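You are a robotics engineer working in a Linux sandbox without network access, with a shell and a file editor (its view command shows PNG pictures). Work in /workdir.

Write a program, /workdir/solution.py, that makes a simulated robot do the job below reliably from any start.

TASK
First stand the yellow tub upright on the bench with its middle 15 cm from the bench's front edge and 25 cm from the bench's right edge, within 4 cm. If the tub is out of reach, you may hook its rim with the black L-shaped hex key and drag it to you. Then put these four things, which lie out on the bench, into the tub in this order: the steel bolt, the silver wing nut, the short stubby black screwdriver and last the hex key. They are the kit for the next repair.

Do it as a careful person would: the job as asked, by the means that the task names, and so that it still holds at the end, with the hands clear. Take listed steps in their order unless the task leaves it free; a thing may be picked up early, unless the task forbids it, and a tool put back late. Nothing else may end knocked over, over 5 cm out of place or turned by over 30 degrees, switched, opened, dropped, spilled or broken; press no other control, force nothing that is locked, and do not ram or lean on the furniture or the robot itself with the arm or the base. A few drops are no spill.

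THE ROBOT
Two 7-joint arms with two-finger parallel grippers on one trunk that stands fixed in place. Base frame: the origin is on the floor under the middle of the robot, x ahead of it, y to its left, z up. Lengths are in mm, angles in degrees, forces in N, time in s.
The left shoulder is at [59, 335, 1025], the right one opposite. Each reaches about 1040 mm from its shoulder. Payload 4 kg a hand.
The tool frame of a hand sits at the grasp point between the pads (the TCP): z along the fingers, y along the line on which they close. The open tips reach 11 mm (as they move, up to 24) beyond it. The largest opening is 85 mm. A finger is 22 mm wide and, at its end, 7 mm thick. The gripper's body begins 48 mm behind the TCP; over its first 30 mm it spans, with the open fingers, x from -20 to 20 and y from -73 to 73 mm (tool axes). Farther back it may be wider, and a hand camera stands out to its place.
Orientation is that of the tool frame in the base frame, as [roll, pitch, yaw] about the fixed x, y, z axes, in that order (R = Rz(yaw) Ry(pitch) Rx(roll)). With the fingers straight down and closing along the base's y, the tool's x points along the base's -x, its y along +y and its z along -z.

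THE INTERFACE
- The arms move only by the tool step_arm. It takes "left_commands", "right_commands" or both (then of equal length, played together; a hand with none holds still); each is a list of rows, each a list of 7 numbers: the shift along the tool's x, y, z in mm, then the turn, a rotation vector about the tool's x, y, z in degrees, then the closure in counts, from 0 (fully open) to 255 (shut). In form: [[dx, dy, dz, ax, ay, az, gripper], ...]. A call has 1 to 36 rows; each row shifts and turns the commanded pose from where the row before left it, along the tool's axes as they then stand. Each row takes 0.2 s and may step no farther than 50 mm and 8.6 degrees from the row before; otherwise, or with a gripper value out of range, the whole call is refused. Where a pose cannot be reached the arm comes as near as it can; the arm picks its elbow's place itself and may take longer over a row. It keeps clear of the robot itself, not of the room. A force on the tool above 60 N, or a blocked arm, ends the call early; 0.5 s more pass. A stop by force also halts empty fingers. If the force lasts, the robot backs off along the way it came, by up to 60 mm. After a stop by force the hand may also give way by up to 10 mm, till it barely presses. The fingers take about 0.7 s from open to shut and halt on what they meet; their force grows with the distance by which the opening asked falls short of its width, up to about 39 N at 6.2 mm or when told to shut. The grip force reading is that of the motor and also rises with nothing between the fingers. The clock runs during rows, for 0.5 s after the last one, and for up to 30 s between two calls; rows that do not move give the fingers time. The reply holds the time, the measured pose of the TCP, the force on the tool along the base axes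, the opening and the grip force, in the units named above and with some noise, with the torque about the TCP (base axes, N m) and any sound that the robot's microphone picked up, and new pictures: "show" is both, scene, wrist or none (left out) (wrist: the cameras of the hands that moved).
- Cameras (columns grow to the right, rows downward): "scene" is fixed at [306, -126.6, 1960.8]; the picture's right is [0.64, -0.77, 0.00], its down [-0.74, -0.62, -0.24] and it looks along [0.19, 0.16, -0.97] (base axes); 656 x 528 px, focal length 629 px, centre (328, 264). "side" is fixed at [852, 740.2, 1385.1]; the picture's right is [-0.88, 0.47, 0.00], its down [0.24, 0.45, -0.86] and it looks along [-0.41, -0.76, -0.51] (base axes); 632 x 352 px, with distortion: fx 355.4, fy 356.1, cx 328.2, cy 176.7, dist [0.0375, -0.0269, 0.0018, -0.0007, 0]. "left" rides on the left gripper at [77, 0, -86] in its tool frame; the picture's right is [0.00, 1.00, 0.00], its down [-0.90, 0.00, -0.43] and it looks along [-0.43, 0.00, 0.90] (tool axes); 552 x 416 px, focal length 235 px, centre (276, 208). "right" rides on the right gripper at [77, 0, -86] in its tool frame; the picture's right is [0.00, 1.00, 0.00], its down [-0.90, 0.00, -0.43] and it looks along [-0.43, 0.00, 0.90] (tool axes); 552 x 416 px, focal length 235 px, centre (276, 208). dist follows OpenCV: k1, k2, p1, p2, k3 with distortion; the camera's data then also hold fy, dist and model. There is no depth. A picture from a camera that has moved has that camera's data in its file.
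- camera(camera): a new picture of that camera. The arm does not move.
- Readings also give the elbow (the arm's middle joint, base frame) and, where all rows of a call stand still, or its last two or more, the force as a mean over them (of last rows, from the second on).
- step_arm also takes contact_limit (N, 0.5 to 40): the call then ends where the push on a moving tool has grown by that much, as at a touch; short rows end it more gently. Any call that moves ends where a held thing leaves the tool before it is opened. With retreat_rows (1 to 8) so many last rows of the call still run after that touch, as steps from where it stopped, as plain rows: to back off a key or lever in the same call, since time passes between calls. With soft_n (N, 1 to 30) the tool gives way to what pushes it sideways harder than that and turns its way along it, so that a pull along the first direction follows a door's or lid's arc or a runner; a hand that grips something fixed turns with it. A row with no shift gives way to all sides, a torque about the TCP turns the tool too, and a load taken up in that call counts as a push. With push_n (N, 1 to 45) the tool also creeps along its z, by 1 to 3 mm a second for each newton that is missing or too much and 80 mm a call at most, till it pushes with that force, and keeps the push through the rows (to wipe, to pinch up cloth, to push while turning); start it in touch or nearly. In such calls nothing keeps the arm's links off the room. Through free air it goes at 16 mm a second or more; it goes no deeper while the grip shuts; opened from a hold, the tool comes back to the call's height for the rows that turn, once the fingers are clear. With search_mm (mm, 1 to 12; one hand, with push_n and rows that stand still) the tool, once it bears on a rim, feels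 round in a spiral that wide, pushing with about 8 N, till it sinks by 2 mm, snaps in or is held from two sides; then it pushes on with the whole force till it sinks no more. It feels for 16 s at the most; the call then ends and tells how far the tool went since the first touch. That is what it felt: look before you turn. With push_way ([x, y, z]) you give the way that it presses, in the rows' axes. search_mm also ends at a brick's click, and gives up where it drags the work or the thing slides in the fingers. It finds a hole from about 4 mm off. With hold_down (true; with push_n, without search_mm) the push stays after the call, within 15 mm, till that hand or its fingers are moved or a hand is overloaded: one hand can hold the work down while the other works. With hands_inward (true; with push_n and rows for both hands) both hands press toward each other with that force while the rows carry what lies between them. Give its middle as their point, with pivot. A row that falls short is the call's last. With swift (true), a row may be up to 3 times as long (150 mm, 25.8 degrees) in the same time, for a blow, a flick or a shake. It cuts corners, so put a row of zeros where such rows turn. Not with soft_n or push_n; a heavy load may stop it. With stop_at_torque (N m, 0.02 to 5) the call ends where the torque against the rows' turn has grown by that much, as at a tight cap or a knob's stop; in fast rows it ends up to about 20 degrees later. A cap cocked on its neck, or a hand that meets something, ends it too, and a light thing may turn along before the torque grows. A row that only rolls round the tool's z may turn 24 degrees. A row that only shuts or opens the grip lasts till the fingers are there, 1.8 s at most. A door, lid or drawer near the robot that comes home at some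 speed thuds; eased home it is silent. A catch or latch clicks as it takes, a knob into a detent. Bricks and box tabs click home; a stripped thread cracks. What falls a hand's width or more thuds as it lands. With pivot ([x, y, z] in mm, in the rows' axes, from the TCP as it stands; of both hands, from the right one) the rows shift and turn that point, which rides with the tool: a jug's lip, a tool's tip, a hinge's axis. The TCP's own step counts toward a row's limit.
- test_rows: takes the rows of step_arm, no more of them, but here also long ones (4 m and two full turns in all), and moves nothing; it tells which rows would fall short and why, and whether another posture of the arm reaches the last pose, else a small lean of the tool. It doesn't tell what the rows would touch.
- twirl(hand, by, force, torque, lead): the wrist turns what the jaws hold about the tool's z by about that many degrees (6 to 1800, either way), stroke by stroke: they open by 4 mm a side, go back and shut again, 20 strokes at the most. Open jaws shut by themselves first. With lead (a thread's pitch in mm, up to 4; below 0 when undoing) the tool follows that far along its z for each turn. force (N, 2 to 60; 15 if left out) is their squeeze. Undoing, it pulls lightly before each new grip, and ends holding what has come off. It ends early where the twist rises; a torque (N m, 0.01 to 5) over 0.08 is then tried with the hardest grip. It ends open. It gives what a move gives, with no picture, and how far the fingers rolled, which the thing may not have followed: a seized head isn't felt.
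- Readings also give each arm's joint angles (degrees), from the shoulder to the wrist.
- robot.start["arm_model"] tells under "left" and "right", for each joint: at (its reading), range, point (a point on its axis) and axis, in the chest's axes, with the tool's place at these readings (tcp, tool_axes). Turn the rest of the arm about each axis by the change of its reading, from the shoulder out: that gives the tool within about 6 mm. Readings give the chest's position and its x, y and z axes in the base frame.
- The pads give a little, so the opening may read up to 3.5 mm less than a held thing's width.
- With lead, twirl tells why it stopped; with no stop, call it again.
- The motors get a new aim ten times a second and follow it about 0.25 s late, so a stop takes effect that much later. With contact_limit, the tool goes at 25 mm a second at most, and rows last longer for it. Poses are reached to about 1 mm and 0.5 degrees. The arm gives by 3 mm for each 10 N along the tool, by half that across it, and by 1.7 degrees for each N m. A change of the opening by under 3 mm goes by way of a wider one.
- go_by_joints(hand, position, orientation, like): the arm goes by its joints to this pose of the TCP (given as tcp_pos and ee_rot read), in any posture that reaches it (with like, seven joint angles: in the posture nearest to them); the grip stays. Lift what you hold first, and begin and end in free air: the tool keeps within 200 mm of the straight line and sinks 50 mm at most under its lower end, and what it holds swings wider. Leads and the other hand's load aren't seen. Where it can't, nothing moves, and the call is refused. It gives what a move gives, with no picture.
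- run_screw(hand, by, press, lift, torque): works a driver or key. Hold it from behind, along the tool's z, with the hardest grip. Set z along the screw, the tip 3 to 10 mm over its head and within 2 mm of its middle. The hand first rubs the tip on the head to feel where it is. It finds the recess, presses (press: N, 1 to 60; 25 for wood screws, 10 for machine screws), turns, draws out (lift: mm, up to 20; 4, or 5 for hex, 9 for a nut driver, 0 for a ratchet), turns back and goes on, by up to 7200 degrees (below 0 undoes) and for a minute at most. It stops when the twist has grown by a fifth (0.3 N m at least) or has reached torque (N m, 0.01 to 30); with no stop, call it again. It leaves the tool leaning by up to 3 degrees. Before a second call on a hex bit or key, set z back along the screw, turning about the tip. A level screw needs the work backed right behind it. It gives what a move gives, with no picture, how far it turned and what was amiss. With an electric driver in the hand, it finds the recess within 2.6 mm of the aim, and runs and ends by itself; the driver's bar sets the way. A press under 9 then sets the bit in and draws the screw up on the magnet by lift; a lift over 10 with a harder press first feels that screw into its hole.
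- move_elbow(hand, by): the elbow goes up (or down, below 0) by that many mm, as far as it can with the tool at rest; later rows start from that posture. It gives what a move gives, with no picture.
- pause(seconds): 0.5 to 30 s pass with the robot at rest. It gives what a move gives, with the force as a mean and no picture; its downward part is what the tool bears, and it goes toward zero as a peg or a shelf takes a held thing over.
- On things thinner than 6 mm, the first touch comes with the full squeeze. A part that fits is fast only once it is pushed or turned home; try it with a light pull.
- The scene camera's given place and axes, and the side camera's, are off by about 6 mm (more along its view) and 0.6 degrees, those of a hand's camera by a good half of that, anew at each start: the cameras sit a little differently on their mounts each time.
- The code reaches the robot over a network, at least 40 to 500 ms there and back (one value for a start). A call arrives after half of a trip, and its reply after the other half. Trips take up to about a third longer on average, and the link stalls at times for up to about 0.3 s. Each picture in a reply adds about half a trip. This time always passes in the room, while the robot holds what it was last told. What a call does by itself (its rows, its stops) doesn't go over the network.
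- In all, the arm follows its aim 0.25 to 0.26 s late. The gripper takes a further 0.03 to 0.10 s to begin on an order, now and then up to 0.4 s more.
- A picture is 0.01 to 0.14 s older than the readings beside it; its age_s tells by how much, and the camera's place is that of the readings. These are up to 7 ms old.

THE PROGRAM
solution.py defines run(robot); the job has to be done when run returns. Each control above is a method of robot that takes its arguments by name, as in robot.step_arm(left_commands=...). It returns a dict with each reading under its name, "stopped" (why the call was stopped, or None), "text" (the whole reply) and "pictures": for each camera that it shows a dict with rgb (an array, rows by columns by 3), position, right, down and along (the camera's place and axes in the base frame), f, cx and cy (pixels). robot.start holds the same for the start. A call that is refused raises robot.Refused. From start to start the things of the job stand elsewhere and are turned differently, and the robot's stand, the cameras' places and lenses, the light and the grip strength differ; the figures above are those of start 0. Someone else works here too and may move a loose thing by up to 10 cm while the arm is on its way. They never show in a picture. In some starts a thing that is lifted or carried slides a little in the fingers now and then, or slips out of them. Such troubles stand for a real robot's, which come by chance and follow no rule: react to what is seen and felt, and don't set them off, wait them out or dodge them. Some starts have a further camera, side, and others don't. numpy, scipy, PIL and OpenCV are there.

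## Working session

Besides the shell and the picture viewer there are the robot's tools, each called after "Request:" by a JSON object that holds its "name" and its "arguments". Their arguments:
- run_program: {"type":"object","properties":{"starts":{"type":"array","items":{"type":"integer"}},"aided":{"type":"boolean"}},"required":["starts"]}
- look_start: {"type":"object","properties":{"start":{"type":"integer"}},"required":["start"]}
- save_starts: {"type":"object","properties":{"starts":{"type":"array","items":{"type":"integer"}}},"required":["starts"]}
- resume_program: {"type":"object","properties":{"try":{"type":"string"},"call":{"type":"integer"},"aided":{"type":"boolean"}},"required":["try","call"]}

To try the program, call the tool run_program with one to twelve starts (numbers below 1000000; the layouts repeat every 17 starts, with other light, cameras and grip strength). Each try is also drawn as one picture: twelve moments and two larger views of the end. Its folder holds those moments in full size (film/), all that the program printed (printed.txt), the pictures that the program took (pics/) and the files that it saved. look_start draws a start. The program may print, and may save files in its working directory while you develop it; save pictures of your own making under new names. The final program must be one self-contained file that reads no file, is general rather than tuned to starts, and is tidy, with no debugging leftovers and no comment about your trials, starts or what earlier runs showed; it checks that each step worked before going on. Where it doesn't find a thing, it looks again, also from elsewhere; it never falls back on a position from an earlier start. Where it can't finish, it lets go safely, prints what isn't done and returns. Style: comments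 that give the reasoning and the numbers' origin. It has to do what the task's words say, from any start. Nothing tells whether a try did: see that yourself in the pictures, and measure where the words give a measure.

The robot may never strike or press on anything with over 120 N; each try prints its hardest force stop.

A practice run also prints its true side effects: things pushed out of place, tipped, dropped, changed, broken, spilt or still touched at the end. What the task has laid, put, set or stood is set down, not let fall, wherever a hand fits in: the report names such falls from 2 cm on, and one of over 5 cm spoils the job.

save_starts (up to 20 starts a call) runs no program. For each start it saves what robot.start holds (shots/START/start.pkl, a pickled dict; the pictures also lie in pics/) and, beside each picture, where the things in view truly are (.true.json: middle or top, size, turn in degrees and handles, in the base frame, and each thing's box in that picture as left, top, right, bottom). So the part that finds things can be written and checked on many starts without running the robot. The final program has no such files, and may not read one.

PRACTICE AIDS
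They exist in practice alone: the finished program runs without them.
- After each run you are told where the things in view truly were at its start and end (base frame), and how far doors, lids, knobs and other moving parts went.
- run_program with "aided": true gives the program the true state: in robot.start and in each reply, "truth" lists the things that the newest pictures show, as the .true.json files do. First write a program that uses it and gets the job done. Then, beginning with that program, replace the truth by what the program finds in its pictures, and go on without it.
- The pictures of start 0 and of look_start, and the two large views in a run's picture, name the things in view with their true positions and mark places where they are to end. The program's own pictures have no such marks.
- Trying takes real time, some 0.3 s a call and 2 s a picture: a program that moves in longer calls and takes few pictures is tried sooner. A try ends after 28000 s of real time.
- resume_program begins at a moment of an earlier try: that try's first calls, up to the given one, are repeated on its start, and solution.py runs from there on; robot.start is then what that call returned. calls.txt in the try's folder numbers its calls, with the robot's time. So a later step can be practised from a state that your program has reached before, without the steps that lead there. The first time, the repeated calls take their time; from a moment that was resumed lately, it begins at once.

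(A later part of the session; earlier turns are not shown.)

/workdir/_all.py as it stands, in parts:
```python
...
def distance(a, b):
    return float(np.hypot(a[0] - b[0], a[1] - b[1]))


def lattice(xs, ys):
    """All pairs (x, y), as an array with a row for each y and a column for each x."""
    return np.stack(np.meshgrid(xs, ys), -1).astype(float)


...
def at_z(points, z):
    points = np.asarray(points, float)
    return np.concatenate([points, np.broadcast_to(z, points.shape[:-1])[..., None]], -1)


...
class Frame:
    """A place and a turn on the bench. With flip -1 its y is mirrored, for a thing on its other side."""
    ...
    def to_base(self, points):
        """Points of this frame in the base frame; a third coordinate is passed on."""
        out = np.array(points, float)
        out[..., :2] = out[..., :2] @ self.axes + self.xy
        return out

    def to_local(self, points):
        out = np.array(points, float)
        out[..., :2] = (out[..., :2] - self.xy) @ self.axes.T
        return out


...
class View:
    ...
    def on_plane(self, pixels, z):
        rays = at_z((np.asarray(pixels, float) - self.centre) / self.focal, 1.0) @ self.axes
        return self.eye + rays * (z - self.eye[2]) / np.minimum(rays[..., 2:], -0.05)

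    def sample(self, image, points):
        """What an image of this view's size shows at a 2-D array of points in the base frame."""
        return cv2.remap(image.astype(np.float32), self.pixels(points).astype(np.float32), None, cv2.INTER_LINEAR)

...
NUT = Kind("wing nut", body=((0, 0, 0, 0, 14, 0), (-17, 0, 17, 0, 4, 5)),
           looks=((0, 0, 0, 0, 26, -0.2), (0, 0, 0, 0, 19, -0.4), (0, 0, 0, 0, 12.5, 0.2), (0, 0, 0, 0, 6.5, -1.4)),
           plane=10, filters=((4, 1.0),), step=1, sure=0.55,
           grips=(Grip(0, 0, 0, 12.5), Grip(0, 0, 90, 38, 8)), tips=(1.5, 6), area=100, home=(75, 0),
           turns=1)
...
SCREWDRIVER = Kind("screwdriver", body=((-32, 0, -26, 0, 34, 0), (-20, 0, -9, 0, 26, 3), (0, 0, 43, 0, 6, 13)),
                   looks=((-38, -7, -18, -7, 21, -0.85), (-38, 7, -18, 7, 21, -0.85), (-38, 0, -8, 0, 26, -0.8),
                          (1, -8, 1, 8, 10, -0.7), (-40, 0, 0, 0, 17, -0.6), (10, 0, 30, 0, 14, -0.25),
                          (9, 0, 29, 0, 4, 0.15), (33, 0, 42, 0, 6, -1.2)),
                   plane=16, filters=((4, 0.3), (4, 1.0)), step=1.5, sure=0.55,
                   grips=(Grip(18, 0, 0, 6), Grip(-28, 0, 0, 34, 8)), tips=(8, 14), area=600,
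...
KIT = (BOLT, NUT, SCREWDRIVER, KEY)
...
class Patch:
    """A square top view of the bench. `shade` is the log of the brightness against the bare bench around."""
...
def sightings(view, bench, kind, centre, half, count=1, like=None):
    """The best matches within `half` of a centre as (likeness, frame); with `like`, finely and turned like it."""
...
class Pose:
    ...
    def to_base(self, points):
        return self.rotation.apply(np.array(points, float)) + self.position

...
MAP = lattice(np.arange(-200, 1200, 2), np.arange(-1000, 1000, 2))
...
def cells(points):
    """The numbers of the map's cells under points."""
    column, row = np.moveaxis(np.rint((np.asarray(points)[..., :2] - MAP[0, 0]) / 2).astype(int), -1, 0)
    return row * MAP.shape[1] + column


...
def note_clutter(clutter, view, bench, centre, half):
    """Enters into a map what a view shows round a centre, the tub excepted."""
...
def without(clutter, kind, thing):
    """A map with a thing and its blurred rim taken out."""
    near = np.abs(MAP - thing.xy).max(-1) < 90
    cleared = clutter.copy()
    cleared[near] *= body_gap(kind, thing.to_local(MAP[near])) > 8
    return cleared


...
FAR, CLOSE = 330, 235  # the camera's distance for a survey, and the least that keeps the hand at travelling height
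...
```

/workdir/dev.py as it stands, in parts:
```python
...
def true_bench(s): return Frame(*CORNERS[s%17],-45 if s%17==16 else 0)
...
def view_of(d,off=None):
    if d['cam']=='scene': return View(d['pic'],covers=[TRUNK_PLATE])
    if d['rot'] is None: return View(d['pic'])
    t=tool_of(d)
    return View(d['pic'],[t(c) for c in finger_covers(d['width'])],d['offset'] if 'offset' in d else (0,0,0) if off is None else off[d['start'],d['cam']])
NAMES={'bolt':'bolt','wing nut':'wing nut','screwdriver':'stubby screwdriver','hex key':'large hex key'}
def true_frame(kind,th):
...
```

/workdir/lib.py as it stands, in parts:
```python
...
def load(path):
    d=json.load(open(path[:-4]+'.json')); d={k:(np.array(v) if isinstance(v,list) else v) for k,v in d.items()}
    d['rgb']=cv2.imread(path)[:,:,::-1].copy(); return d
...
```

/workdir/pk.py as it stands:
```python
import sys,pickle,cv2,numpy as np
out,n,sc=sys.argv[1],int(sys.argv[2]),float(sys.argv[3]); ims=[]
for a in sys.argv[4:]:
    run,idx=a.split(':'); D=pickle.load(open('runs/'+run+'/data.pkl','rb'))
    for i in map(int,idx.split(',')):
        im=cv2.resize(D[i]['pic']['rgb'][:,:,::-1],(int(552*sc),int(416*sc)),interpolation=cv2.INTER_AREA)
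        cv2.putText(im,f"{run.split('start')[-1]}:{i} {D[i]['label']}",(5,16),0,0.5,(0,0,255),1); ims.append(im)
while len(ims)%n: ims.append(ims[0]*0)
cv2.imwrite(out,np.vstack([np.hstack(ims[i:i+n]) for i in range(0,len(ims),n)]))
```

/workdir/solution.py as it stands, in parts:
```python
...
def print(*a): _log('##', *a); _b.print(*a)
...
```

```bash
cd /workdir; grep -v "^ *[0-9.]* *TRUTH" runs/012_start10/log.txt | awk '/goal/{g=$0; next} /JOINTS/{ if(g!=""){print substr(g,8), "::", substr($0,20); g=""}; next} {print}' | cut -c1-170 | head -70
```

```text
goal P(476,185,940.0|86,-12,0) twist 105 head -19 ::  left [22, 23, 16, 100, -21, 58, -82] [476, 184, 938] [217, 268, 1413]
goal P(784,380,940.0|47,12,0) twist 42 head 3 ::  left [3, 60, 16, 27, -6, 84, -42] [783, 380, 942] [427, 315, 1232]
goal P(658,97,940.0|48,0,0) twist 69 head -21 ::  left [25, 51, 12, 46, -9, 82, -64] [657, 96, 937] [357, 189, 1287]
goal P(530,104,940.0|-10,12,0) twist 15 head -26 ::  left [28, 26, 0, 93, 4, 48, -19] [529, 104, 940] [227, 245, 1402]
goal P(386,288,940.0|70,0,0) twist 78 head -8 ::  left [14, 10, 7, 116, -1, 53, -75] [385, 287, 939] [139, 315, 1434]
goal P(422,-102,940.0|-108,0,0) twist -57 head -50 ::  left [33, 42, -32, 69, 22, 73, 43] [422, -101, 940] [299, 177, 1335]
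goal P(488,298,940.0|-116,-12,0) twist -111 head -4 ::  left [-9, 23, -29, 102, 27, 58, 82] [487, 298, 939] [220, 363, 1412]
goal P(755,377,940.0|68,25,0) twist 64 head 3 ::  left [13, 54, 20, 45, 7, 73, -72] [755, 376, 940] [398, 257, 1267]
goal P(450,-137,940.0|-151,0,0) twist -100 head -50 ::  left [36, 49, -33, 56, 25, 80, 87] [448, -137, 938] [320, 144, 1299]
goal P(439,191,940.0|74,0,0) twist 94 head -20 ::  left [34, 19, 19, 104, -7, 57, -86] [437, 192, 940] [180, 255, 1418]
goal P(362,-64,940.0|36,0,0) twist 88 head -52 ::  left [55, 30, 5, 85, -3, 64, -86] [363, -65, 940] [185, 152, 1384]
goal P(355,160,940.0|13,25,0) twist 44 head -30 ::  left [60, 5, 12, 130, 35, 37, -89] [355, 159, 938] [86, 296, 1444]
goal P(359,424,940.0|137,12,0) twist 120 head 16 ::  left [128, -18, 128, 115, 25, 64, -149] [358, 424, 939] [152, 424, 1423]
goal P(355,178,940.0|105,12,0) twist 133 head -27 ::  left [168, -26, 120, 110, 30, 70, -166] [356, 178, 941] [240, 353, 1404]
goal P(642,132,940.0|-131,0,0) twist -111 head -19 ::  left [172, -71, 86, 55, 75, 104, 80] [641, 131, 938] [453, 368, 1169]
goal P(568,331,940.0|126,25,0) twist 126 head 0 ::  left [165, -53, 126, 66, 49, 102, -160] [565, 331, 940] [385, 399, 1282]
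goal P(462,300,940.0|-26,-12,0) twist -21 head -5 ::  left [143, -61, 86, 94, 54, 100, -33] [463, 299, 939] [358, 541, 1232]
goal P(787,382,940.0|-13,25,0) twist -16 head 3 ::  left [143, -71, 88, 62, 80, 75, -14] [787, 381, 940] [387, 554, 1163]
goal P(553,68,940.0|63,0,0) twist 91 head -28 ::  left [174, -58, 103, 72, 55, 88, -126] [553, 69, 939] [412, 352, 1253]
goal P(406,99,940.0|-29,12,0) twist 5 head -34 ::  left [159, -57, 77, 115, 67, 82, -70] [405, 99, 939] [392, 439, 1253]
goal P(356,-138,940.0|-83,0,0) twist -24 head -57 ::  left [72, 39, 27, 73, -17, 71, 37] [353, -139, 940] [144, 79, 1350]
goal P(355,-179,940.0|37,0,0) twist 97 head -60 ::  left [83, 50, 54, 64, -38, 82, -73] [355, -180, 940] [103, 7, 1293]
 161.5 time: 161.5
left_tcp_pos: [300.4, 559.7, 1050.4]
left_ee_rot: [179.9, -0.2, 43.0]
left_wrist_force: [0.2, 0.7, -0.8]
left_ft_torque: [-0.02, -0.03, 0.02]
left_gripper_width: 85.2
left_finger_force: 0.0
left_joint angles: [-45.0, 4.0, -1.0, 101.7, -0.1, 74.2, 1.0]
left_elbow: [76.7, 353.3, 1445.4]
right_tcp_pos: [299.9, -560.2, 1050.6]
right_ee_rot: [179.9, 0.1, -43.2]
right_wrist_force: [0.1, 0.4, 0.9]
right_ft_torque: [-0.01, 0.01, -0.04]
right_gripper_width: 85.1
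right_finger_force: 0.0
right_joint angles: [-46.6, 4.2, -2.8, 101.4, 0.3, 74.5, 0.5]
right_elbow: [73.1, -357.0, 1442.8]
chest position: [-0.0, 0.2, 1024.8]
chest axes: [[1.0, 0.0, 0.0], [0.0, 1.0, 0.0], [0.0, 0.0, 1.0]]
goal P(473,-127,940.0|88,25,0) twist 61 head 26 ::  right [-19, 29, -42, 103, -6, 44, 75] [471, -126, 940] [248, -404, 1393]
goal P(363,196,940.0|82,-12,0) twist 21 head 60 ::  right [57, 58, -17, 34, 18, 100, 14] [362, 195, 939] [256, -33, 1249]
goal P(526,-356,940.0|8,0,0) twist 10 head -2 ::  right [-3, 27, 0, 91, 0, 61, 11] [526, -355, 939] [248, -349, 1397]
goal P(484,22,940.0|3,12,0) twist -37 head 40 ::  right [44, 31, 0, 85, 9, 54, -45] [484, 21, 938] [222, -180, 1383]
goal P(638,-484,940.0|56,-12,0) twist 70 head -14 ::  right [-4, 48, 11, 52, 2, 83, 68] [638, -484, 938] [373, -361, 1300]
goal P(486,-345,940.0|-94,25,0) twist -92 head -1 ::  right [53, 38, 62, 99, -9, 61, -85] [485, -344, 940] [224, -122, 1349]
goal P(414,-190,940.0|-13,0,0) twist -34 head 22 ::  right [46, 18, 32, 108, -11, 56, -21] [414, -190, 939] [157, -235, 1425]
goal P(476,-96,940.0|-89,0,0) twist -118 head 29 ::  right [59, 34, 48, 90, -26, 67, -94] [475, -95, 938] [189, -128, 1371]
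goal P(493,-90,940.0|-19,0,0) twist -48 head 29 ::  right [43, 31, 22, 86, -12, 64, -37] [491, -87, 940] [223, -182, 1385]
goal P(524,-448,940.0|-13,0,0) twist 1 head -13 ::  right [1, 29, 24, 89, -13, 63, 13] [523, -450, 940] [268, -331, 1391]
goal P(456,-355,940.0|-69,0,0) twist -65 head -2 ::  right [26, 21, 40, 106, -15, 58, -48] [455, -353, 939] [205, -267, 1414]
goal P(465,222,940.0|-18,12,0) twist -71 head 53 ::  right [65, 57, 22, 36, -7, 84, -70] [464, 221, 937] [214, -10, 1250]
goal P(551,-194,940.0|-108,12,0) twist -123 head 15 ::  right [55, 56, 78, 75, -42, 89, -91] [552, -194, 938] [271, -44, 1253]
goal P(412,19,940.0|43,-12,0) twist -2 head 45 ::  right [64, 42, 40, 72, -23, 85, 17] [411, 19, 939] [187, -70, 1335]
goal P(539,-488,940.0|31,12,0) twist 48 head -17 ::  right [2, 30, 41, 93, -35, 61, 82] [538, -488, 940] [279, -324, 1381]
goal P(604,28,940.0|100,-12,0) twist 65 head 33 ::  right [44, 61, 29, 27, -14, 98, 69] [605, 29, 941] [330, -77, 1220]
goal P(595,-357,940.0|11,25,0) twist 13 head -2 ::  right [23, 26, 44, 106, -48, 39, 59] [594, -357, 941] [238, -260, 1399]
goal P(398,-322,940.0|-28,12,0) twist -29 head 2 ::  right [77, 18, 87, 125, -21, 43, -5] [398, -322, 938] [100, -199, 1422]
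goal P(420,-54,940.0|-64,12,0) twist -102 head 37 ::  right [88, 50, 84, 93, -40, 78, -65] [419, -53, 942] [77, 0, 1285]
goal P(504,-499,940.0|28,0,0) twist 48 head -20 ::  right [9, 33, 49, 91, -26, 67, 72] [502, -500, 940] [294, -297, 1372]
goal P(429,-11,940.0|46,-12,0) twist 4 head 41 ::  right [58, 39, 30, 74, -16, 82, 18] [427, -10, 940] [208, -102, 1347]
goal P(569,-83,940.0|27,25,0) twist 0 head 26 ::  right [47, 27, 31, 101, -30, 32, 27] [569, -82, 940] [198, -190, 1395]
 293.2 time: 293.2
left_tcp_pos: [300.5, 559.4, 1050.7]
left_ee_rot: [179.9, -0.2, 43.0]
left_wrist_force: [-0.3, -0.4, 0.7]
left_ft_torque: [0.01, -0.06, -0.01]
left_gripper_width: 85.2
left_finger_force: 0.0
```

```bash
cd /workdir; for s in 9 10 6; do echo == $s; awk '/move_tub/{c++} c==1' runs/011_start$s/log.txt | cut -c1-200 | head -24; done; grep -h "" runs/011_start9/printed.txt
```

```text
== 9
  83.5 move_tub 
  83.5   plan_tub [102] F(761,-213,14) [36] => Plan(7.7 right P(725,-173,854.0|14,0,0) open 36 w 3 -> P(471,-23,854.0|20,0,0)) 
  91.9   lower right P(725,-173,854.0|14,0,0) => 1.00 P(725,-174,855.0|14,-0,-0) w 36.1 F [0.1, -1.5, 0.2]
  91.9       pic 12 right
  91.9   tub_has_moved F(761,-213,14) 6 => False n 283 [-0.70 1.39 1.68]
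  94.0   grip right Load(3) => None P(725,-174,856.4|14,0,-1) w 2.8 F [0.0, -1.2, 3.1]
  95.8       TRUTH parts tub [761, -214, 862] 104.0 tilt 3 [824.0, 900.0]
  97.1       TRUTH parts tub [763, -213, 864] 104.0 tilt 2 [827.0, 901.0]
 101.7       TRUTH parts tub [509, -55, 845] 110.0 tilt 9 [799.0, 891.0]
 101.7       TRUTH pencil [699, -56, 804] -4.0 tilt 90 [800.0, 808.0]
 103.1   carry right P(471,-23,854.0|20,0,0) 22 => None P(471,-23,910.4|20,0,0) w 3.1 F [-0.3, -0.4, -1.7]
 103.1 set_down right P(471,-23,854.0|20,0,0) inf
 105.0       TRUTH parts tub [515, -60, 836] 110.0 tilt 1 [800.0, 872.0]
 105.0       REPLY ['touch']
 105.0   lower right P(471,-23,851.0|20,0,0) => 41 P(472,-24,891.7|20,0,-0) w 2.9 F [0.6, 0.3, 0.2]
 106.2       REPLY ['touch']
 106.2   lower right P(471,-23,851.0|20,0,0) => 39 P(472,-24,890.2|20,1,-0) w 2.9 F [-1.1, 0.4, 0.1]
 109.7   set_down  => None P(472,-23,935.0|20,-0,-0) w 14.2 F [-0.8, -0.2, -0.1]
== 10
  92.6 move_tub 
  92.6   plan_tub [60] F(783,-215,87) [36] => Plan(8.0 right P(735,-238,854.0|87,0,0) open 36 w 3 -> P(500,-58,854.0|71,0,0)) 
 102.0   lower right P(735,-238,854.0|87,0,0) => -0.70 P(735,-238,853.3|87,-0,0) w 35.4 F [0.3, -0.3, 0.3]
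 102.0       pic 18 right
 102.0   tub_has_moved F(783,-215,87) 6 => False n 264 [0.29 0.52 0.78]
 103.9   grip right Load(3) => None P(736,-238,855.4|87,-0,-1) w 3.2 F [0.0, -0.2, 2.8]
 105.5       TRUTH parts tub [783, -214, 863] 177.0 tilt 3 [825.0, 901.0]
 106.8       TRUTH parts tub [785, -214, 866] 177.0 tilt 2 [829.0, 902.0]
 111.0       TRUTH parts tub [552, -55, 835] 160.0 tilt 0 [800.0, 870.0]
 111.0   carry right P(500,-58,854.0|71,0,0) 22 => None P(500,-58,887.1|70,-0,-0) w 3.2 F [0.2, -1.5, 3.0]
 111.0 set_down right P(500,-58,854.0|71,0,0) inf
 112.0       REPLY ['touch']
 112.0   lower right P(500,-58,851.0|71,0,0) => 36 P(499,-58,887.1|70,0,-0) w 3.2 F [-0.2, -0.5, 1.0]
 113.1       REPLY ['touch']
 113.1   lower right P(500,-58,851.0|71,0,0) => 36 P(500,-58,887.0|70,0,-0) w 3.2 F [0.1, -0.7, 1.9]
 116.4   set_down  => None P(500,-58,935.5|70,-0,0) w 13.9 F [0.1, 0.4, 0.9]
== 6
  79.2 move_tub 
  79.2   plan_tub [31] F(846,-177,-0) [36] => Plan(13.0 right P(843,-224,853.6|-0,20,0) open 36 w 3 -> P(525,-34,853.6|-20,20,0)) 
  88.6   lower right P(843,-224,853.6|-0,20,0) => -0.34 P(843,-225,853.3|-0,20,0) w 36.9 F [-0.4, -0.5, -0.8]
  88.6       pic 12 right
  88.6   tub_has_moved F(846,-177,-0) 6 => False n 381 [-0.80 0.61 1.84]
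  90.7   grip right Load(3) => None P(844,-224,855.5|-0,20,1) w 3.2 F [0.7, 0.2, 2.7]
  92.4       TRUTH parts tub [847, -176, 863] 89.0 tilt 3 [825.0, 900.0]
  93.7       TRUTH parts tub [849, -178, 865] 89.0 tilt 2 [828.0, 903.0]
  98.8       TRUTH parts tub [547, 9, 865] 70.0 tilt 3 [827.0, 902.0]
 100.1       TRUTH parts tub [544, 8, 864] 70.0 tilt 3 [827.0, 902.0]
 100.1   carry right P(525,-34,853.6|-20,20,0) 22 => None P(524,-34,885.7|-20,20,-0) w 2.7 F [0.6, 0.6, -1.8]
 100.1 set_down right P(525,-34,853.6|-20,20,0) inf
 102.3       TRUTH parts tub [546, 9, 837] 70.0 tilt 3 [800.0, 874.0]
 102.3       REPLY ['touch']
 102.3   lower right P(525,-34,850.6|-20,20,0) => 7.7 P(526,-34,858.3|-20,20,0) w 2.7 F [0.0, 0.1, -0.8]
 106.2   set_down  => None P(526,-35,935.0|-20,20,0) w 14.1 F [0.3, 0.2, -0.5]
The bolt is in the tub.
The wing nut is in the tub.
Looking again, because the load slipped out of the fingers.
Looking again, because the fingers halted at 0.1 mm instead of 6 mm.
Looking again, because the fingers halted at 0.1 mm instead of 6 mm.
Looking again, because the fingers halted at 0.0 mm instead of 6 mm.
Looking again, because the load slipped out of the fingers.
Looking again, because the load slipped out of the fingers.
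The screwdriver is in the tub.
Looking again, because the load slipped out of the fingers.
The hex key is in the tub.
The tub stands at its place with the kit in it.
```

```bash
cd /workdir; python3 sum2.py runs/011_start9 runs/011_start6 runs/011_start15 | cut -c1-900
```

```text
===== runs/011_start9 [' 542.1 real 866.211930513382 cpu 53.615579217']
 corner [F(359,-299,-0) 154]; bolt 0.80/0.50; wing 0.81/0.36; scre 0.78/0.62; hex 0.86/0.62; tub(mis 1.27 A0 ERR 1.2 0 at [401 88]);
83.5 MOVE_TUB: plan 7.7 r lean 0,0 w3/36 dz 0; mv 1.68; grip 2.8; low@41; low@39; tub(mis 1.06 A0 ERR 1.2 -0 at [153 239]);
115.2 FETCH BOLT: ex 0.75  ERR bolt [1.50 -0.59] 2; plan 13.2 l lean 0,0 w10/30 dz 4; low 0.51/0.51; grip 9.7; mv 3.2; mv 1.22; low@4.3; tub(mis 1.21 A601 ERR 0.4 -0 at [155 240]); IN;
163.6 FETCH WING NUT: ex 0.83  ERR wing nut [0.19 -0.98] -1; plan 19.7 l lean 0,0 w12.5/32.5 dz 4; low 0.69/0.69; grip 12.5; mv 3.2; mv 0.72; low@2.1; tub(mis 1.20 A879 ERR 0.6 -0 at [154 240]); IN;
204.6 FETCH SCREWDRIVER: ex 0.75  ERR screwdriver [1.04 -0.21] -1; plan 44.5 r lean 0,0 w34/54 dz 17; low 0.66/0.66; grip 35.7; mv 3.2; !!stopped in row 6 (right hand): the held thing left the tool; the commanded pose is now the measured one']; ##  the load slipped out of the fingers.; tub(mis 1.16 A947 ERR 1.7 -0 at [154 239]);
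243.0 FETCH SCREWDRIVER: ex 0.70  ERR screwdriver [0.80 -0.20] -1; plan 37.1 r lean -12,-12 w6/17 dz 10; low 0.53/0.54; ##  the fingers halted at 0.1 mm instead of 6 mm.; tub(mis 1.16 A917 ERR 1.4 -0 at [154 239]);
272.5 FETCH SCREWDRIVER: ex 0.74  ERR screwdriver [1.47 0.09] -1; plan 44.3 r lean -12,-12 w6/17 dz 10; low 0.54/0.54; ##  the fingers halted at 0.1 mm instead of 6 mm.; tub(mis 1.02 A896 ERR 1.2 -0 at [154 240]);
300.1 FETCH SCREWDRIVER: ex 0.73  ERR screwdriver [1.48 0.06] -2; plan 44.5 l lean 12,12 w6/17 dz 10; low 0.71/0.70; ##  the fingers halted at 0.0 mm instead of 6 mm.; tub(mis 1.13 A878 ERR 0.6 -0 at [154 240]);
337.9 FETCH SCREWDRIVER: ex 0.74  ERR screwdriver [1.91 -0.29] -2; plan 43.6 r lean 0,0 w6/17 dz 11; low 0.52/0.52; grip 6.0; mv 3.4; !!stopped in row 12 (right hand): the held thing left the tool; the commanded pose is now the measured one']; ##  the load slipped out of the fingers.; tub(mis 1.11 A914 ERR 1.4 -0 at [154 239]);
377.8 FETCH SCREWDRIVER: ex 0.70  ERR screwdriver [0.84 -0.30] -1; plan 38.1 r lean 25,12 w6/26 dz 13; low 0.46/0.45; grip 6.0; mv 2.8; !!stopped in row 9 (right hand): the held thing left the tool; the commanded pose is now the measured one']; ##  the load slipped out of the fingers.; tub(mis 1.07 A902 ERR 1.2 -0 at [154 240]);
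410.3 FETCH SCREWDRIVER: ex 0.73  ERR screwdriver [1.81 -0.33] -2 tilt 154; plan 45.7 r lean 0,0 w34/54 dz 18; low 0.66/0.65; grip 35.7; mv 2.8; mv 0.71; tub(mis 1.07 A2483 ERR 1.1 -0 at [154 238]); IN;
453.2 FETCH HEX KEY: ex 0.93  ERR hex key [0.30 1.12] 0; plan 33.1 l lean 12,0 w8.5/28.5 dz 22; low 0.79/0.79; grip 7.8; mv 2.8; !!stopped in row 11 (left hand): the held thing left the tool; the commanded pose is now the measured one']; ##  the load slipped out of the fingers.; tub(mis 1.14 A2464 ERR 0.3 -0 at [154 238]);
496.0 FETCH HEX KEY: ex 0.94  ERR hex key [-1.18 0.47] 0; plan 33.1 l lean 12,0 w8.5/28.5 dz 22; low 0.82/0.81; grip 8.6; mv 3.5; mv 1.86; tub(mis 1.18 A3247 ERR 0.9 -1 at [155 238]); IN; mv 3.1; ## The tub stands at its place with the kit in it.;
===== runs/011_start6 [' 387.6 real 606.7060256004333 cpu 40.065880871']
 corner [F(408,-250,-0) 125]; bolt 0.87/0.50; wing 0.84/0.51; scre 0.76/0.52; hex 0.84/0.61; tub(mis 1.52 A0 ERR 2.4 1 at [438 75]);
79.2 MOVE_TUB: plan 13.0 r lean 20,0 w3/36 dz 0; mv 1.84; grip 3.2; low@7.7; tub(mis 1.42 A0 ERR 1.5 0 at [137 260]);
112.3 FETCH BOLT: ex 0.89  ERR bolt [2.8 -0.79] 1; plan 15.8 r lean 0,0 w10/30 dz 4; low 0.85/0.85; grip 9.6; mv 4.7; mv 1.27; low@2.9; tub(mis 1.36 A588 ERR 1.0 -0 at [138 259]); IN;
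152.8 FETCH WING NUT: ex 0.86  ERR wing nut [-0.14 -0.80] -1; plan 22.0 l lean 0,0 w12.5/32.5 dz 4; low 0.02/0.72; ##  the wing nut is no longer where it was.; tub(mis 1.38 A507 ERR 1.2 -0 at [138 259]);
183.7 FETCH WING NUT: ex 0.84  ERR wing nut [0.89 -0.35] 0; plan 21.5 l lean 0,0 w12.5/32.5 dz 4; low 0.62/0.62; grip 12.5; mv 4.9; mv 0.93; low@2.1; tub(mis 1.31 A788 ERR 0.9 -0 at [139 259]); IN;
229.1 FETCH SCREWDRIVER: ex 0.74  ERR screwdriver [2.2 0.16] -2; plan 33.0 l lean 0,-25 w6/26 dz 4; low 0.58/0.57; !!stopped in row 1 (left hand): the held thing left the tool; the commanded pose is now the measured one']; ##  the fingers halted at 0.0 mm instead of 6 mm.; tub(mis 1.26 A779 ERR 0.9 -0 at [138 259]);
260.8 FETCH SCREWDRIVER: ex 0.73  ERR screwdriver [1.43 0.92] 2 tilt 22; plan 32.6 r lean -12,-12 w6/26 dz 8; low 0.56/0.56; ##  the fingers halted at 0.1 mm instead of 6 mm.; tub(mis 1.29 A867 ERR 0.7 -0 at [139 259]);
297.8 FETCH SCREWDRIVER: ex 0.74  ERR screwdriver [2.3 1.35] 2 tilt 22; plan 46.5 r lean 0,0 w34/54 dz 18; low 0.69/0.69; grip 35.6; mv 4.6; mv 1.47; tub(mis 1.31 A2291 ERR 1.4 -0 at [138 259]); IN;
335.7 FETCH HEX KEY: ex 0.95  ERR hex key [-0.04 0.44] 0; plan 42.2 l lean 0,0 w8.5/28.5 dz 38; low 0.87/0.87; grip 8.6; mv 4.5; mv 2.3; tub(mis 1.33 A2726 ERR 1.2 -0 at [138 260]); IN; mv 5.1; ## The tub stands at its place with the kit in it.;
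===== runs/011_start15 [' 384.9 real 637.773960351944 cpu 43.097935589']
 corner [F(355,-350,0) 110]; corner [F(362,-541,1) 17.1]; corner [F(394,-650,-2) 13.1]; corner [F(357,-535,-0) 15.5]; bolt 0.66/0.53; wing 0.80/0.43; scre 0.79/0.57; hex 0.81/0.71; tub(mis 1.44 A0 ERR 0.8 0 at [414 118]);
99.1 MOVE_TUB: plan 15.2 r lean 10,0 w3/36 dz 0; mv 1.66; grip 2.7; low@6.4; tub(mis 1.35 A0 ERR 1.3 0 at [169 251]);
130.3 FETCH BOLT: ex 0.81  ERR bolt [-1.31 1.26] 2; plan 12.4 r lean 0,0 w10/30 dz 4; low 0.79/0.79; grip 9.5; mv 3.6; mv 0.98; low@2.6; tub(mis 1.43 A571 ERR 1.1 0 at [169 249]); IN;
165.4 FETCH WING NUT: ex 0.88  ERR wing nut [1.31 -0.37] 0; plan 21.3 l lean 0,0 w12.5/32.5 dz 4; low 0.68/0.67; grip 12.7; mv 3.8; mv 1.75; low@3.0; tub(mis 1.37 A878 ERR 1.5 -0 at [169 250]); IN;
209.7 FETCH SCREWDRIVER: ex 0.77  ERR screwdriver [0.99 -0.23] 0; plan 33.2 r lean 25,0 w6/26 dz 9; low 0.04/0.10; ##  the screwdriver is no longer where it was.; tub(mis 1.36 A910 ERR 1.1 0 at [169 249]);
239.5 FETCH SCREWDRIVER: ex 0.76  ERR screwdriver [2.2 1.62] 4 tilt 22; plan 30.6 r lean -12,12 w6/26 dz 6; low 0.54/0.54; ##  the fingers halted at 0.0 mm instead of 6 mm.; tub(mis 1.34 A891 ERR 1.1 0 at [169 249]);
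272.2 FETCH SCREWDRIVER: ex 0.77  ERR screwdriver [1.20 0.30] 3 tilt 22; plan 29.0 r lean 25,0 w6/26 dz 4; low 0.56/0.57; ##  the fingers halted at 0.4 mm instead of 6 mm.; tub(mis 1.37 A894 ERR 0.9 0 at [169 249]);
301.3 FETCH SCREWDRIVER: ex 0.77  ERR screwdriver [2.3 1.34] 3 tilt 22; plan 29.3 r lean -12,0 w6/26 dz 8; low 0.68/0.68; grip 6.1; mv 3.8; mv 3.0; tub(mis 1.33 A2536 ERR 0.8 0 at [169 250]); IN;
341.5 FETCH HEX KEY: ex 0.93  ERR hex key [-0.26 -0.25] 0; plan 31.5 r lean 12,0 w8.5/28.5 dz 22; low 0.85/0.85; grip 8.8; mv 3.5; mv 1.16; tub(mis 1.41 A3112 ERR 1.4 0 at [168 250]); IN; mv 3.6; ## The tub stands at its place with the kit in it.;
```

```bash
cd /workdir; grep "TRUTH pencil" runs/011_start9/log.txt; cat > t22.py <<'E'
from dev import *
ims=[]
for run in ['011_start9','011_start6','011_start15','011_start10','011_start14','011_start16']:
    D=pickle.load(open(f'runs/{run}/data.pkl','rb')); s=int(run.split('start')[1]); bench=true_bench(s)
    i=[i for i,d in enumerate(D) if d['label'].startswith('examine screw')][0]
    d=D[i]; v=view_of(d); f=true_frame(SCREWDRIVER,d['truth'])
    c=np.zeros(MAP.shape[:2],np.float32); note_clutter(c,v,bench,f.xy,0.6*CLOSE)
    (sc,f),=sightings(v,bench,SCREWDRIVER,f.xy,20)
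    c2=without(c,SCREWDRIVER,f)
    pts=at_z(f.to_base(lattice(np.arange(-80,80,.5),np.arange(-60,60,.5))),806)
    rgb=v.sample(v.rgb,pts)[:,:,::-1].clip(0,255).astype(np.uint8).copy()
    for m,col in ((c,(0,255,0)),(c2,(0,0,255))):
        h=m.take(cells(pts))>0
        cs,_=cv2.findContours(h.astype(np.uint8),cv2.RETR_LIST,cv2.CHAIN_APPROX_NONE); cv2.drawContours(rgb,cs,-1,col,1)
    cv2.putText(rgb,f'{s} max {c2.take(cells(pts)).max():.0f}',(5,16),0,0.5,(255,0,0),1); ims.append(rgb)
cv2.imwrite('v/a.png',np.vstack([np.hstack(ims[:3]),np.hstack(ims[3:])]))
E
python3 t22.py
```

```text
  22.5       TRUTH pencil [699, -62, 804] -4.0 tilt 0 [800.0, 808.0]
 101.7       TRUTH pencil [699, -56, 804] -4.0 tilt 90 [800.0, 808.0]
```

View /workdir/v/a.png

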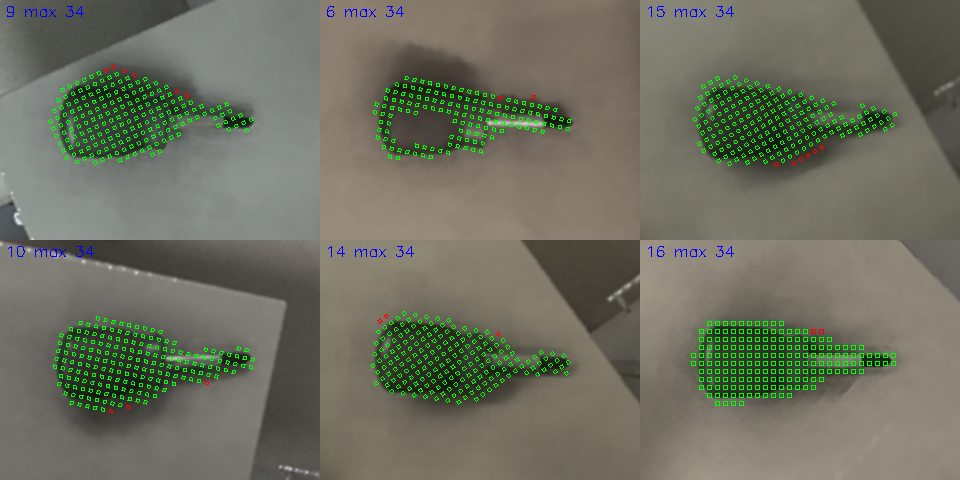

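```bash
cd /workdir; grep -n "pic \|examine \|sight" runs/011_start10/log.txt | sed -n 20,75p | cut -c1-130; cat t21.py
```

```text
62: 124.7       sight bolt 120 [0.53 F(399,245,90)]
63: 124.7       sight bolt 5 [0.53 F(399,245,90)]
64: 124.7   examine  => [0.53 F(399,245,90)] ERR bolt [380 -4.1] 83 tilt 0
65: 124.7 examine bolt [779 288]
66: 133.8       pic 21 left
67: 133.8       sight bolt 120 [0.49 F(775,287,6)]
68: 133.8       sight bolt 5 [0.52 F(779,288,6)]
69: 133.8   examine  => [0.52 F(779,288,6)] ERR bolt [-2.6 -0.35] -1 tilt 0
70: 133.8 examine bolt [653 180]
71: 137.5       pic 22 left
72: 137.5       sight bolt 120 [0.42 F(770,270,6)]
73: 137.5       sight bolt 5 [0.43 F(770,270,6)]
74: 137.5   examine  => [0.43 F(770,270,6)] ERR bolt [8.0 16.0] -1 tilt 0
75: 137.5 examine bolt [909 0.19]
76: 140.6       pic 23 left
77: 140.6       sight bolt 120 [0.42 F(803,-2,156)]
78: 140.6       sight bolt 5 [0.41 F(801,-1,156)]
79: 140.6   examine  => [0.41 F(801,-1,156)] ERR bolt [10.0 289] -31 tilt 0
81: 150.1       pic 24 right
82: 154.4       pic 25 right
83: 157.2       pic 26 right
84: 162.4       pic 27 right
85: 165.4       pic 28 right
86: 168.3       pic 29 right
87: 173.5       pic 30 right
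88: 177.9       pic 31 right
89: 190.3       pic 32 left
90: 195.7       pic 33 left
91: 200.0       pic 34 left
92: 202.8       pic 35 left
93: 206.9       pic 36 left
94: 211.1       pic 37 left
95: 214.0       pic 38 left
101: 214.0 examine bolt [775 288]
102: 218.8       pic 39 left
103: 218.8       sight bolt 120 [0.51 F(778,287,6)]
104: 218.8       sight bolt 5 [0.53 F(778,287,6)]
105: 218.8   examine  => [0.53 F(778,287,6)] ERR bolt [-2.0 0.16] -1 tilt 0
106: 218.8 examine bolt [740 543]
107: 221.7       pic 40 left
108: 221.7       sight bolt 120 [0.47 F(714,531,90)]
109: 221.7       sight bolt 5 [0.46 F(715,526,92)]
110: 221.7   examine  => [0.46 F(715,526,92)] ERR bolt [32 -245] 84 tilt 0
111: 221.7 examine bolt [483 -204]
112: 228.3       pic 41 left
113: 228.3       sight bolt 120 [0.55 F(404,-172,90)]
114: 230.4       pic 42 left
115: 230.4       sight bolt 120 [0.51 F(505,-119,156)]
116: 232.6       pic 43 left
117: 232.6       sight bolt 120 [0.46 F(419,-93,90)]
118: 232.6       sight bolt 5 [0.50 F(419,-93,90)]
119: 232.6   examine  => [0.50 F(419,-93,90)] ERR bolt [401 334] 83 tilt 0
120: 232.6 examine bolt [509 -123]
121: 234.4       pic 44 left
122: 234.4       sight bolt 120 [0.47 F(420,-95,90)]
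123: 236.6       pic 45 left
import sys,re
src=open('/workdir/dev.py').read().replace("open('/workdir/_all.py','w')","_src=_src.replace('margin = 14','margin = PAR[0]').replace('np.clip(shade, -1.5,','np.clip(shade, PAR[1],');open('/dev/null','w')")
exec(src)
D=pickle.load(open('set3.pkl','rb'))
D=[d for d in D if 200<d['pic']['position'][2]-800<370 and d['width']>80]
K=KIT[int(sys.argv[1])]
V=[]
for d in D[::int(sys.argv[2])]:
    v=view_of(d); b=true_bench(d['start']); c=v.on_plane([276,150],800)[:2]
    if b.to_local(c)[0]>420: continue
    f=true_frame(K,d['truth']); t=d['truth'].get(NAMES[K.name])
    V.append((d,v,b,c,f,t))
print(len(V))
for PAR in eval(sys.argv[3]):
    template.cache_clear(); T=[];F=[]; k=K if len(PAR)<3 else replace(K,**PAR[2])
    for d,v,b,c,f,t in V:
        for sc,m in sightings(v,b,k,c,130,2):
            l=b.to_local(m.xy)
            if f is not None and distance(m.xy,f.xy)<12: 
                if t['centre'][2]<820: T.append((round(sc,2),d['start']))
            elif (f is None or distance(m.xy,f.xy)>90) and 12<l[0]<530 and l[1]>12: F.append((round(sc,2),d['start'],*l.round().astype(int).tolist()))
    print(K.name,PAR[:2],'T',len(T),sorted(T)[:6],'med',sorted(T)[len(T)//2][0],'\n    F',sorted(F)[::-1][:5],flush=True)
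```

```bash
cd /workdir; python3 pk.py v/a.png 2 1 011_start10:21,40,41,23
```

```text
(no output)
```

View /workdir/v/a.png

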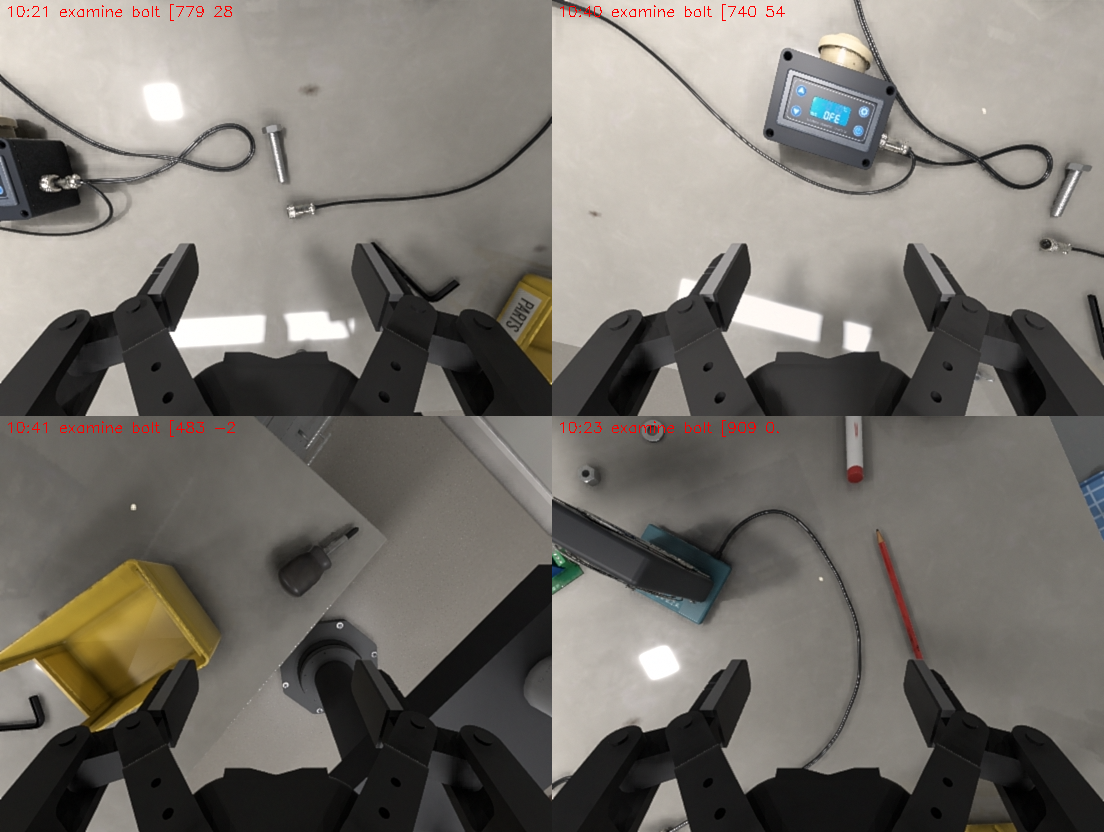

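```bash
cd /workdir; cat mk3.py | head -30; cat > mkc.py <<'E'
from dev import *
import types
K=KIT[int(sys.argv[1])]
D=pickle.load(open('set3.pkl','rb'))
D=[d for d in D if 200<d['pic']['position'][2]-800<370 and d['width']>80]
def more():
    for r in sorted(glob.glob('runs/01[01]_*')):
        for d in pickle.load(open(r+'/data.pkl','rb')):
            if d['cam']!='scene' and 'offset' in d and d['width']>80:
                d['start']=int(r.split('start')[1]); yield d
C=[]
for d in itertools.chain(D,more()):
    v=view_of(d); b=true_bench(d['start']); c=v.on_plane([276,150],800)[:2]
    if b.to_local(c)[0]>470: continue
    f=true_frame(K,d['truth']); t=d['truth'].get(NAMES[K.name]); h=d['pic']['position'][2]-800
    out=[]
    for sc,m in sightings(v,b,K,c,150,3):
        l=b.to_local(m.xy)
        if f is not None and distance(m.xy,f.xy)<12:
            if t['centre'][2]<820: out.append((True,sc,m))
        elif (f is None or distance(m.xy,f.xy)>70) and l[0]<530 and sc>0.33: out.append((False,sc,m))
    for tr,sc,m in out:
        p=Patch(v,b,m.xy,90,K.plane,1.5 if K is not NUT else 1)
        rgb=v.sample(v.rgb,at_z(m.to_base(lattice(np.arange(-50,50),np.arange(-35,35))),800+K.plane)).clip(0,255).astype(np.uint8)
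        C.append(dict(true=tr,sc=sc,m=(m.x,m.y,m.yaw,m.flip),start=d['start'],h=h,off=distance(m.xy,c),l=b.to_local(m.xy),rgb=rgb,p=dict(step=p.step,usable=p.usable,shade=p.shade,tint=p.tint.astype(np.float32))))
pickle.dump(C,open(f'cand{sys.argv[1]}.pkl','wb')); print(len(C),sum(c['true'] for c in C))
E
time (OPENCV_FOR_THREADS_NUM=1 OMP_NUM_THREADS=1 python3 mkc.py 0)
```

```text
from dev import *
import os
D=pickle.load(open('set2.pkl','rb')); OFF=pickle.load(open('off.pkl','rb'))
for d in D: d['offset']=OFF[d['start'],d['cam']]
for r in sorted(glob.glob('runs/0[1-9]*')):
    if not os.path.exists(r+'/data.pkl') or r.startswith('runs/010'): continue
    for i,d in enumerate(pickle.load(open(r+'/data.pkl','rb'))):
        if d['cam']!='scene' and 'offset' in d and i<75 and not d['label'].startswith(('move_tub','look_into')):
            d['start']=int(r.split('start')[1]); d['id']=(r[5:],i); D.append(d)
for d in D: d['truth']={k:v for k,v in d['truth'].items() if k in NAMES.values() or k in('fan plug','parts tub')}
print(len(D)); pickle.dump(D,open('set3.pkl','wb'))
959 93
real	8m27.233s
user	8m25.617s
sys	0m1.376s
```

```bash
cd /workdir; cat > t23.py <<'E'
from dev import *
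C=pickle.load(open('cand0.pkl','rb'))
T=sorted([c for c in C if c['true']],key=lambda c:c['sc'])[:24]
F=sorted([c for c in C if not c['true'] and min(c['l'])>12],key=lambda c:-c['sc'])[:32]
ims=[]
for c in T+F:
    im=cv2.resize(c['rgb'][:,:,::-1],None,fx=1.4,fy=1.4); cv2.putText(im,f"{c['start']} {c['sc']:.2f} h{c['h']:.0f}",(2,12),0,0.4,(0,200,0) if c['true'] else (0,0,255),1)
    if not c['true']: cv2.putText(im,f"{c['l'].round().astype(int)}",(2,94),0,0.4,(0,0,255),1)
    ims.append(im)
cv2.imwrite('v/a.png',np.vstack([np.hstack(ims[i:i+8]) for i in range(0,len(ims),8)]))
E
python3 t23.py
```

```text
(no output)
```

View /workdir/v/a.png

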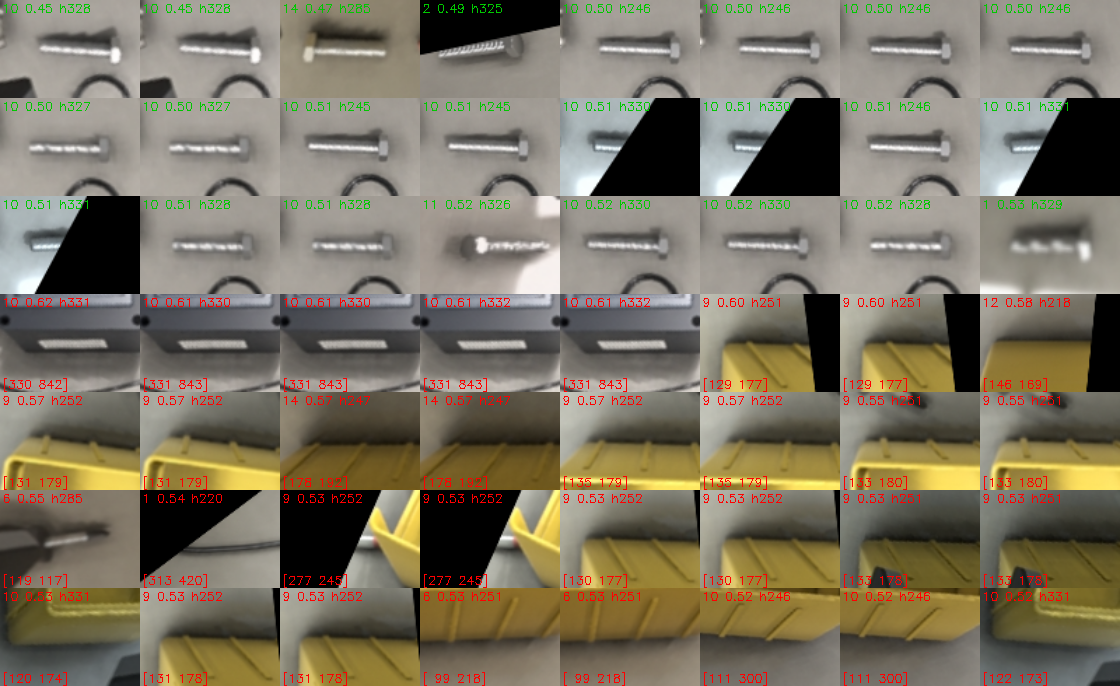

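```bash
cd /workdir; cat > t24.py <<'E'
from dev import *
cv2.setNumThreads(1)
C=pickle.load(open('cand0.pkl','rb'))
keep=[]
for c in C:
    p=c['p']; n=p['shade'].shape[0]
    q=Frame(0,0,c['m'][2]).to_base(lattice(np.arange(-60,60.1,1.5),np.arange(-42,42.1,1.5)))/1.5+(n-1)/2
    g=lambda im: cv2.remap(im.astype(np.float32),q.astype(np.float32),None,cv2.INTER_LINEAR)
    c['S'],c['U'],c['T']=g(p['shade']),(g(p['usable'])>0.9).astype(np.float32),g(p['tint'])
    c['core']=c['U'][26:31,24:57].mean()
    if c['core']>0.75 and min(c['l'])>10 and not any(o['start']==c['start'] and distance(o['m'],c['m'])<4 and abs(o['h']-c['h'])<6 and abs(o['sc']-c['sc'])<0.025 and abs(o['off']-c['off'])<10 for o in keep): keep.append(c)
    del c['p']
pickle.dump(keep,open('cand0s.pkl','wb'))
T=sorted([c for c in keep if c['true']],key=lambda c:c['sc']); F=sorted([c for c in keep if not c['true']],key=lambda c:-c['sc'])
print(len(T),len(F))
ims=[]
for c in T[:24]+F[:32]:
    im=cv2.resize(c['rgb'][:,:,::-1],None,fx=1.4,fy=1.4); cv2.putText(im,f"{c['start']} {c['sc']:.2f} h{c['h']:.0f}",(2,12),0,0.4,(0,200,0) if c['true'] else (0,0,255),1)
    if not c['true']: cv2.putText(im,f"{c['l'].round().astype(int)}",(2,94),0,0.4,(0,0,255),1)
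    ims.append(im)
cv2.imwrite('v/a.png',np.vstack([np.hstack(ims[i:i+8]) for i in range(0,len(ims),8)]))
m=np.mean([c['S']*c['U'] for c in T if c['h']<270],0); print(np.round(m[20:37,30:51].mean(1),2)); print(np.round(m[28,16:65:2],2))
E
python3 t24.py
```

```text
60 288
[-0.21 -0.33 -0.5  -0.64 -0.63 -0.4  -0.14  0.13  0.27  0.27 -0.04 -0.27
 -0.3  -0.26 -0.19 -0.12 -0.08]
[-0.08 -0.13 -0.18 -0.11  0.1   0.18  0.22  0.24  0.24  0.25  0.27  0.27
  0.28  0.29  0.27  0.28  0.27  0.27  0.25  0.2   0.12 -0.   -0.07 -0.07
 -0.06]
```

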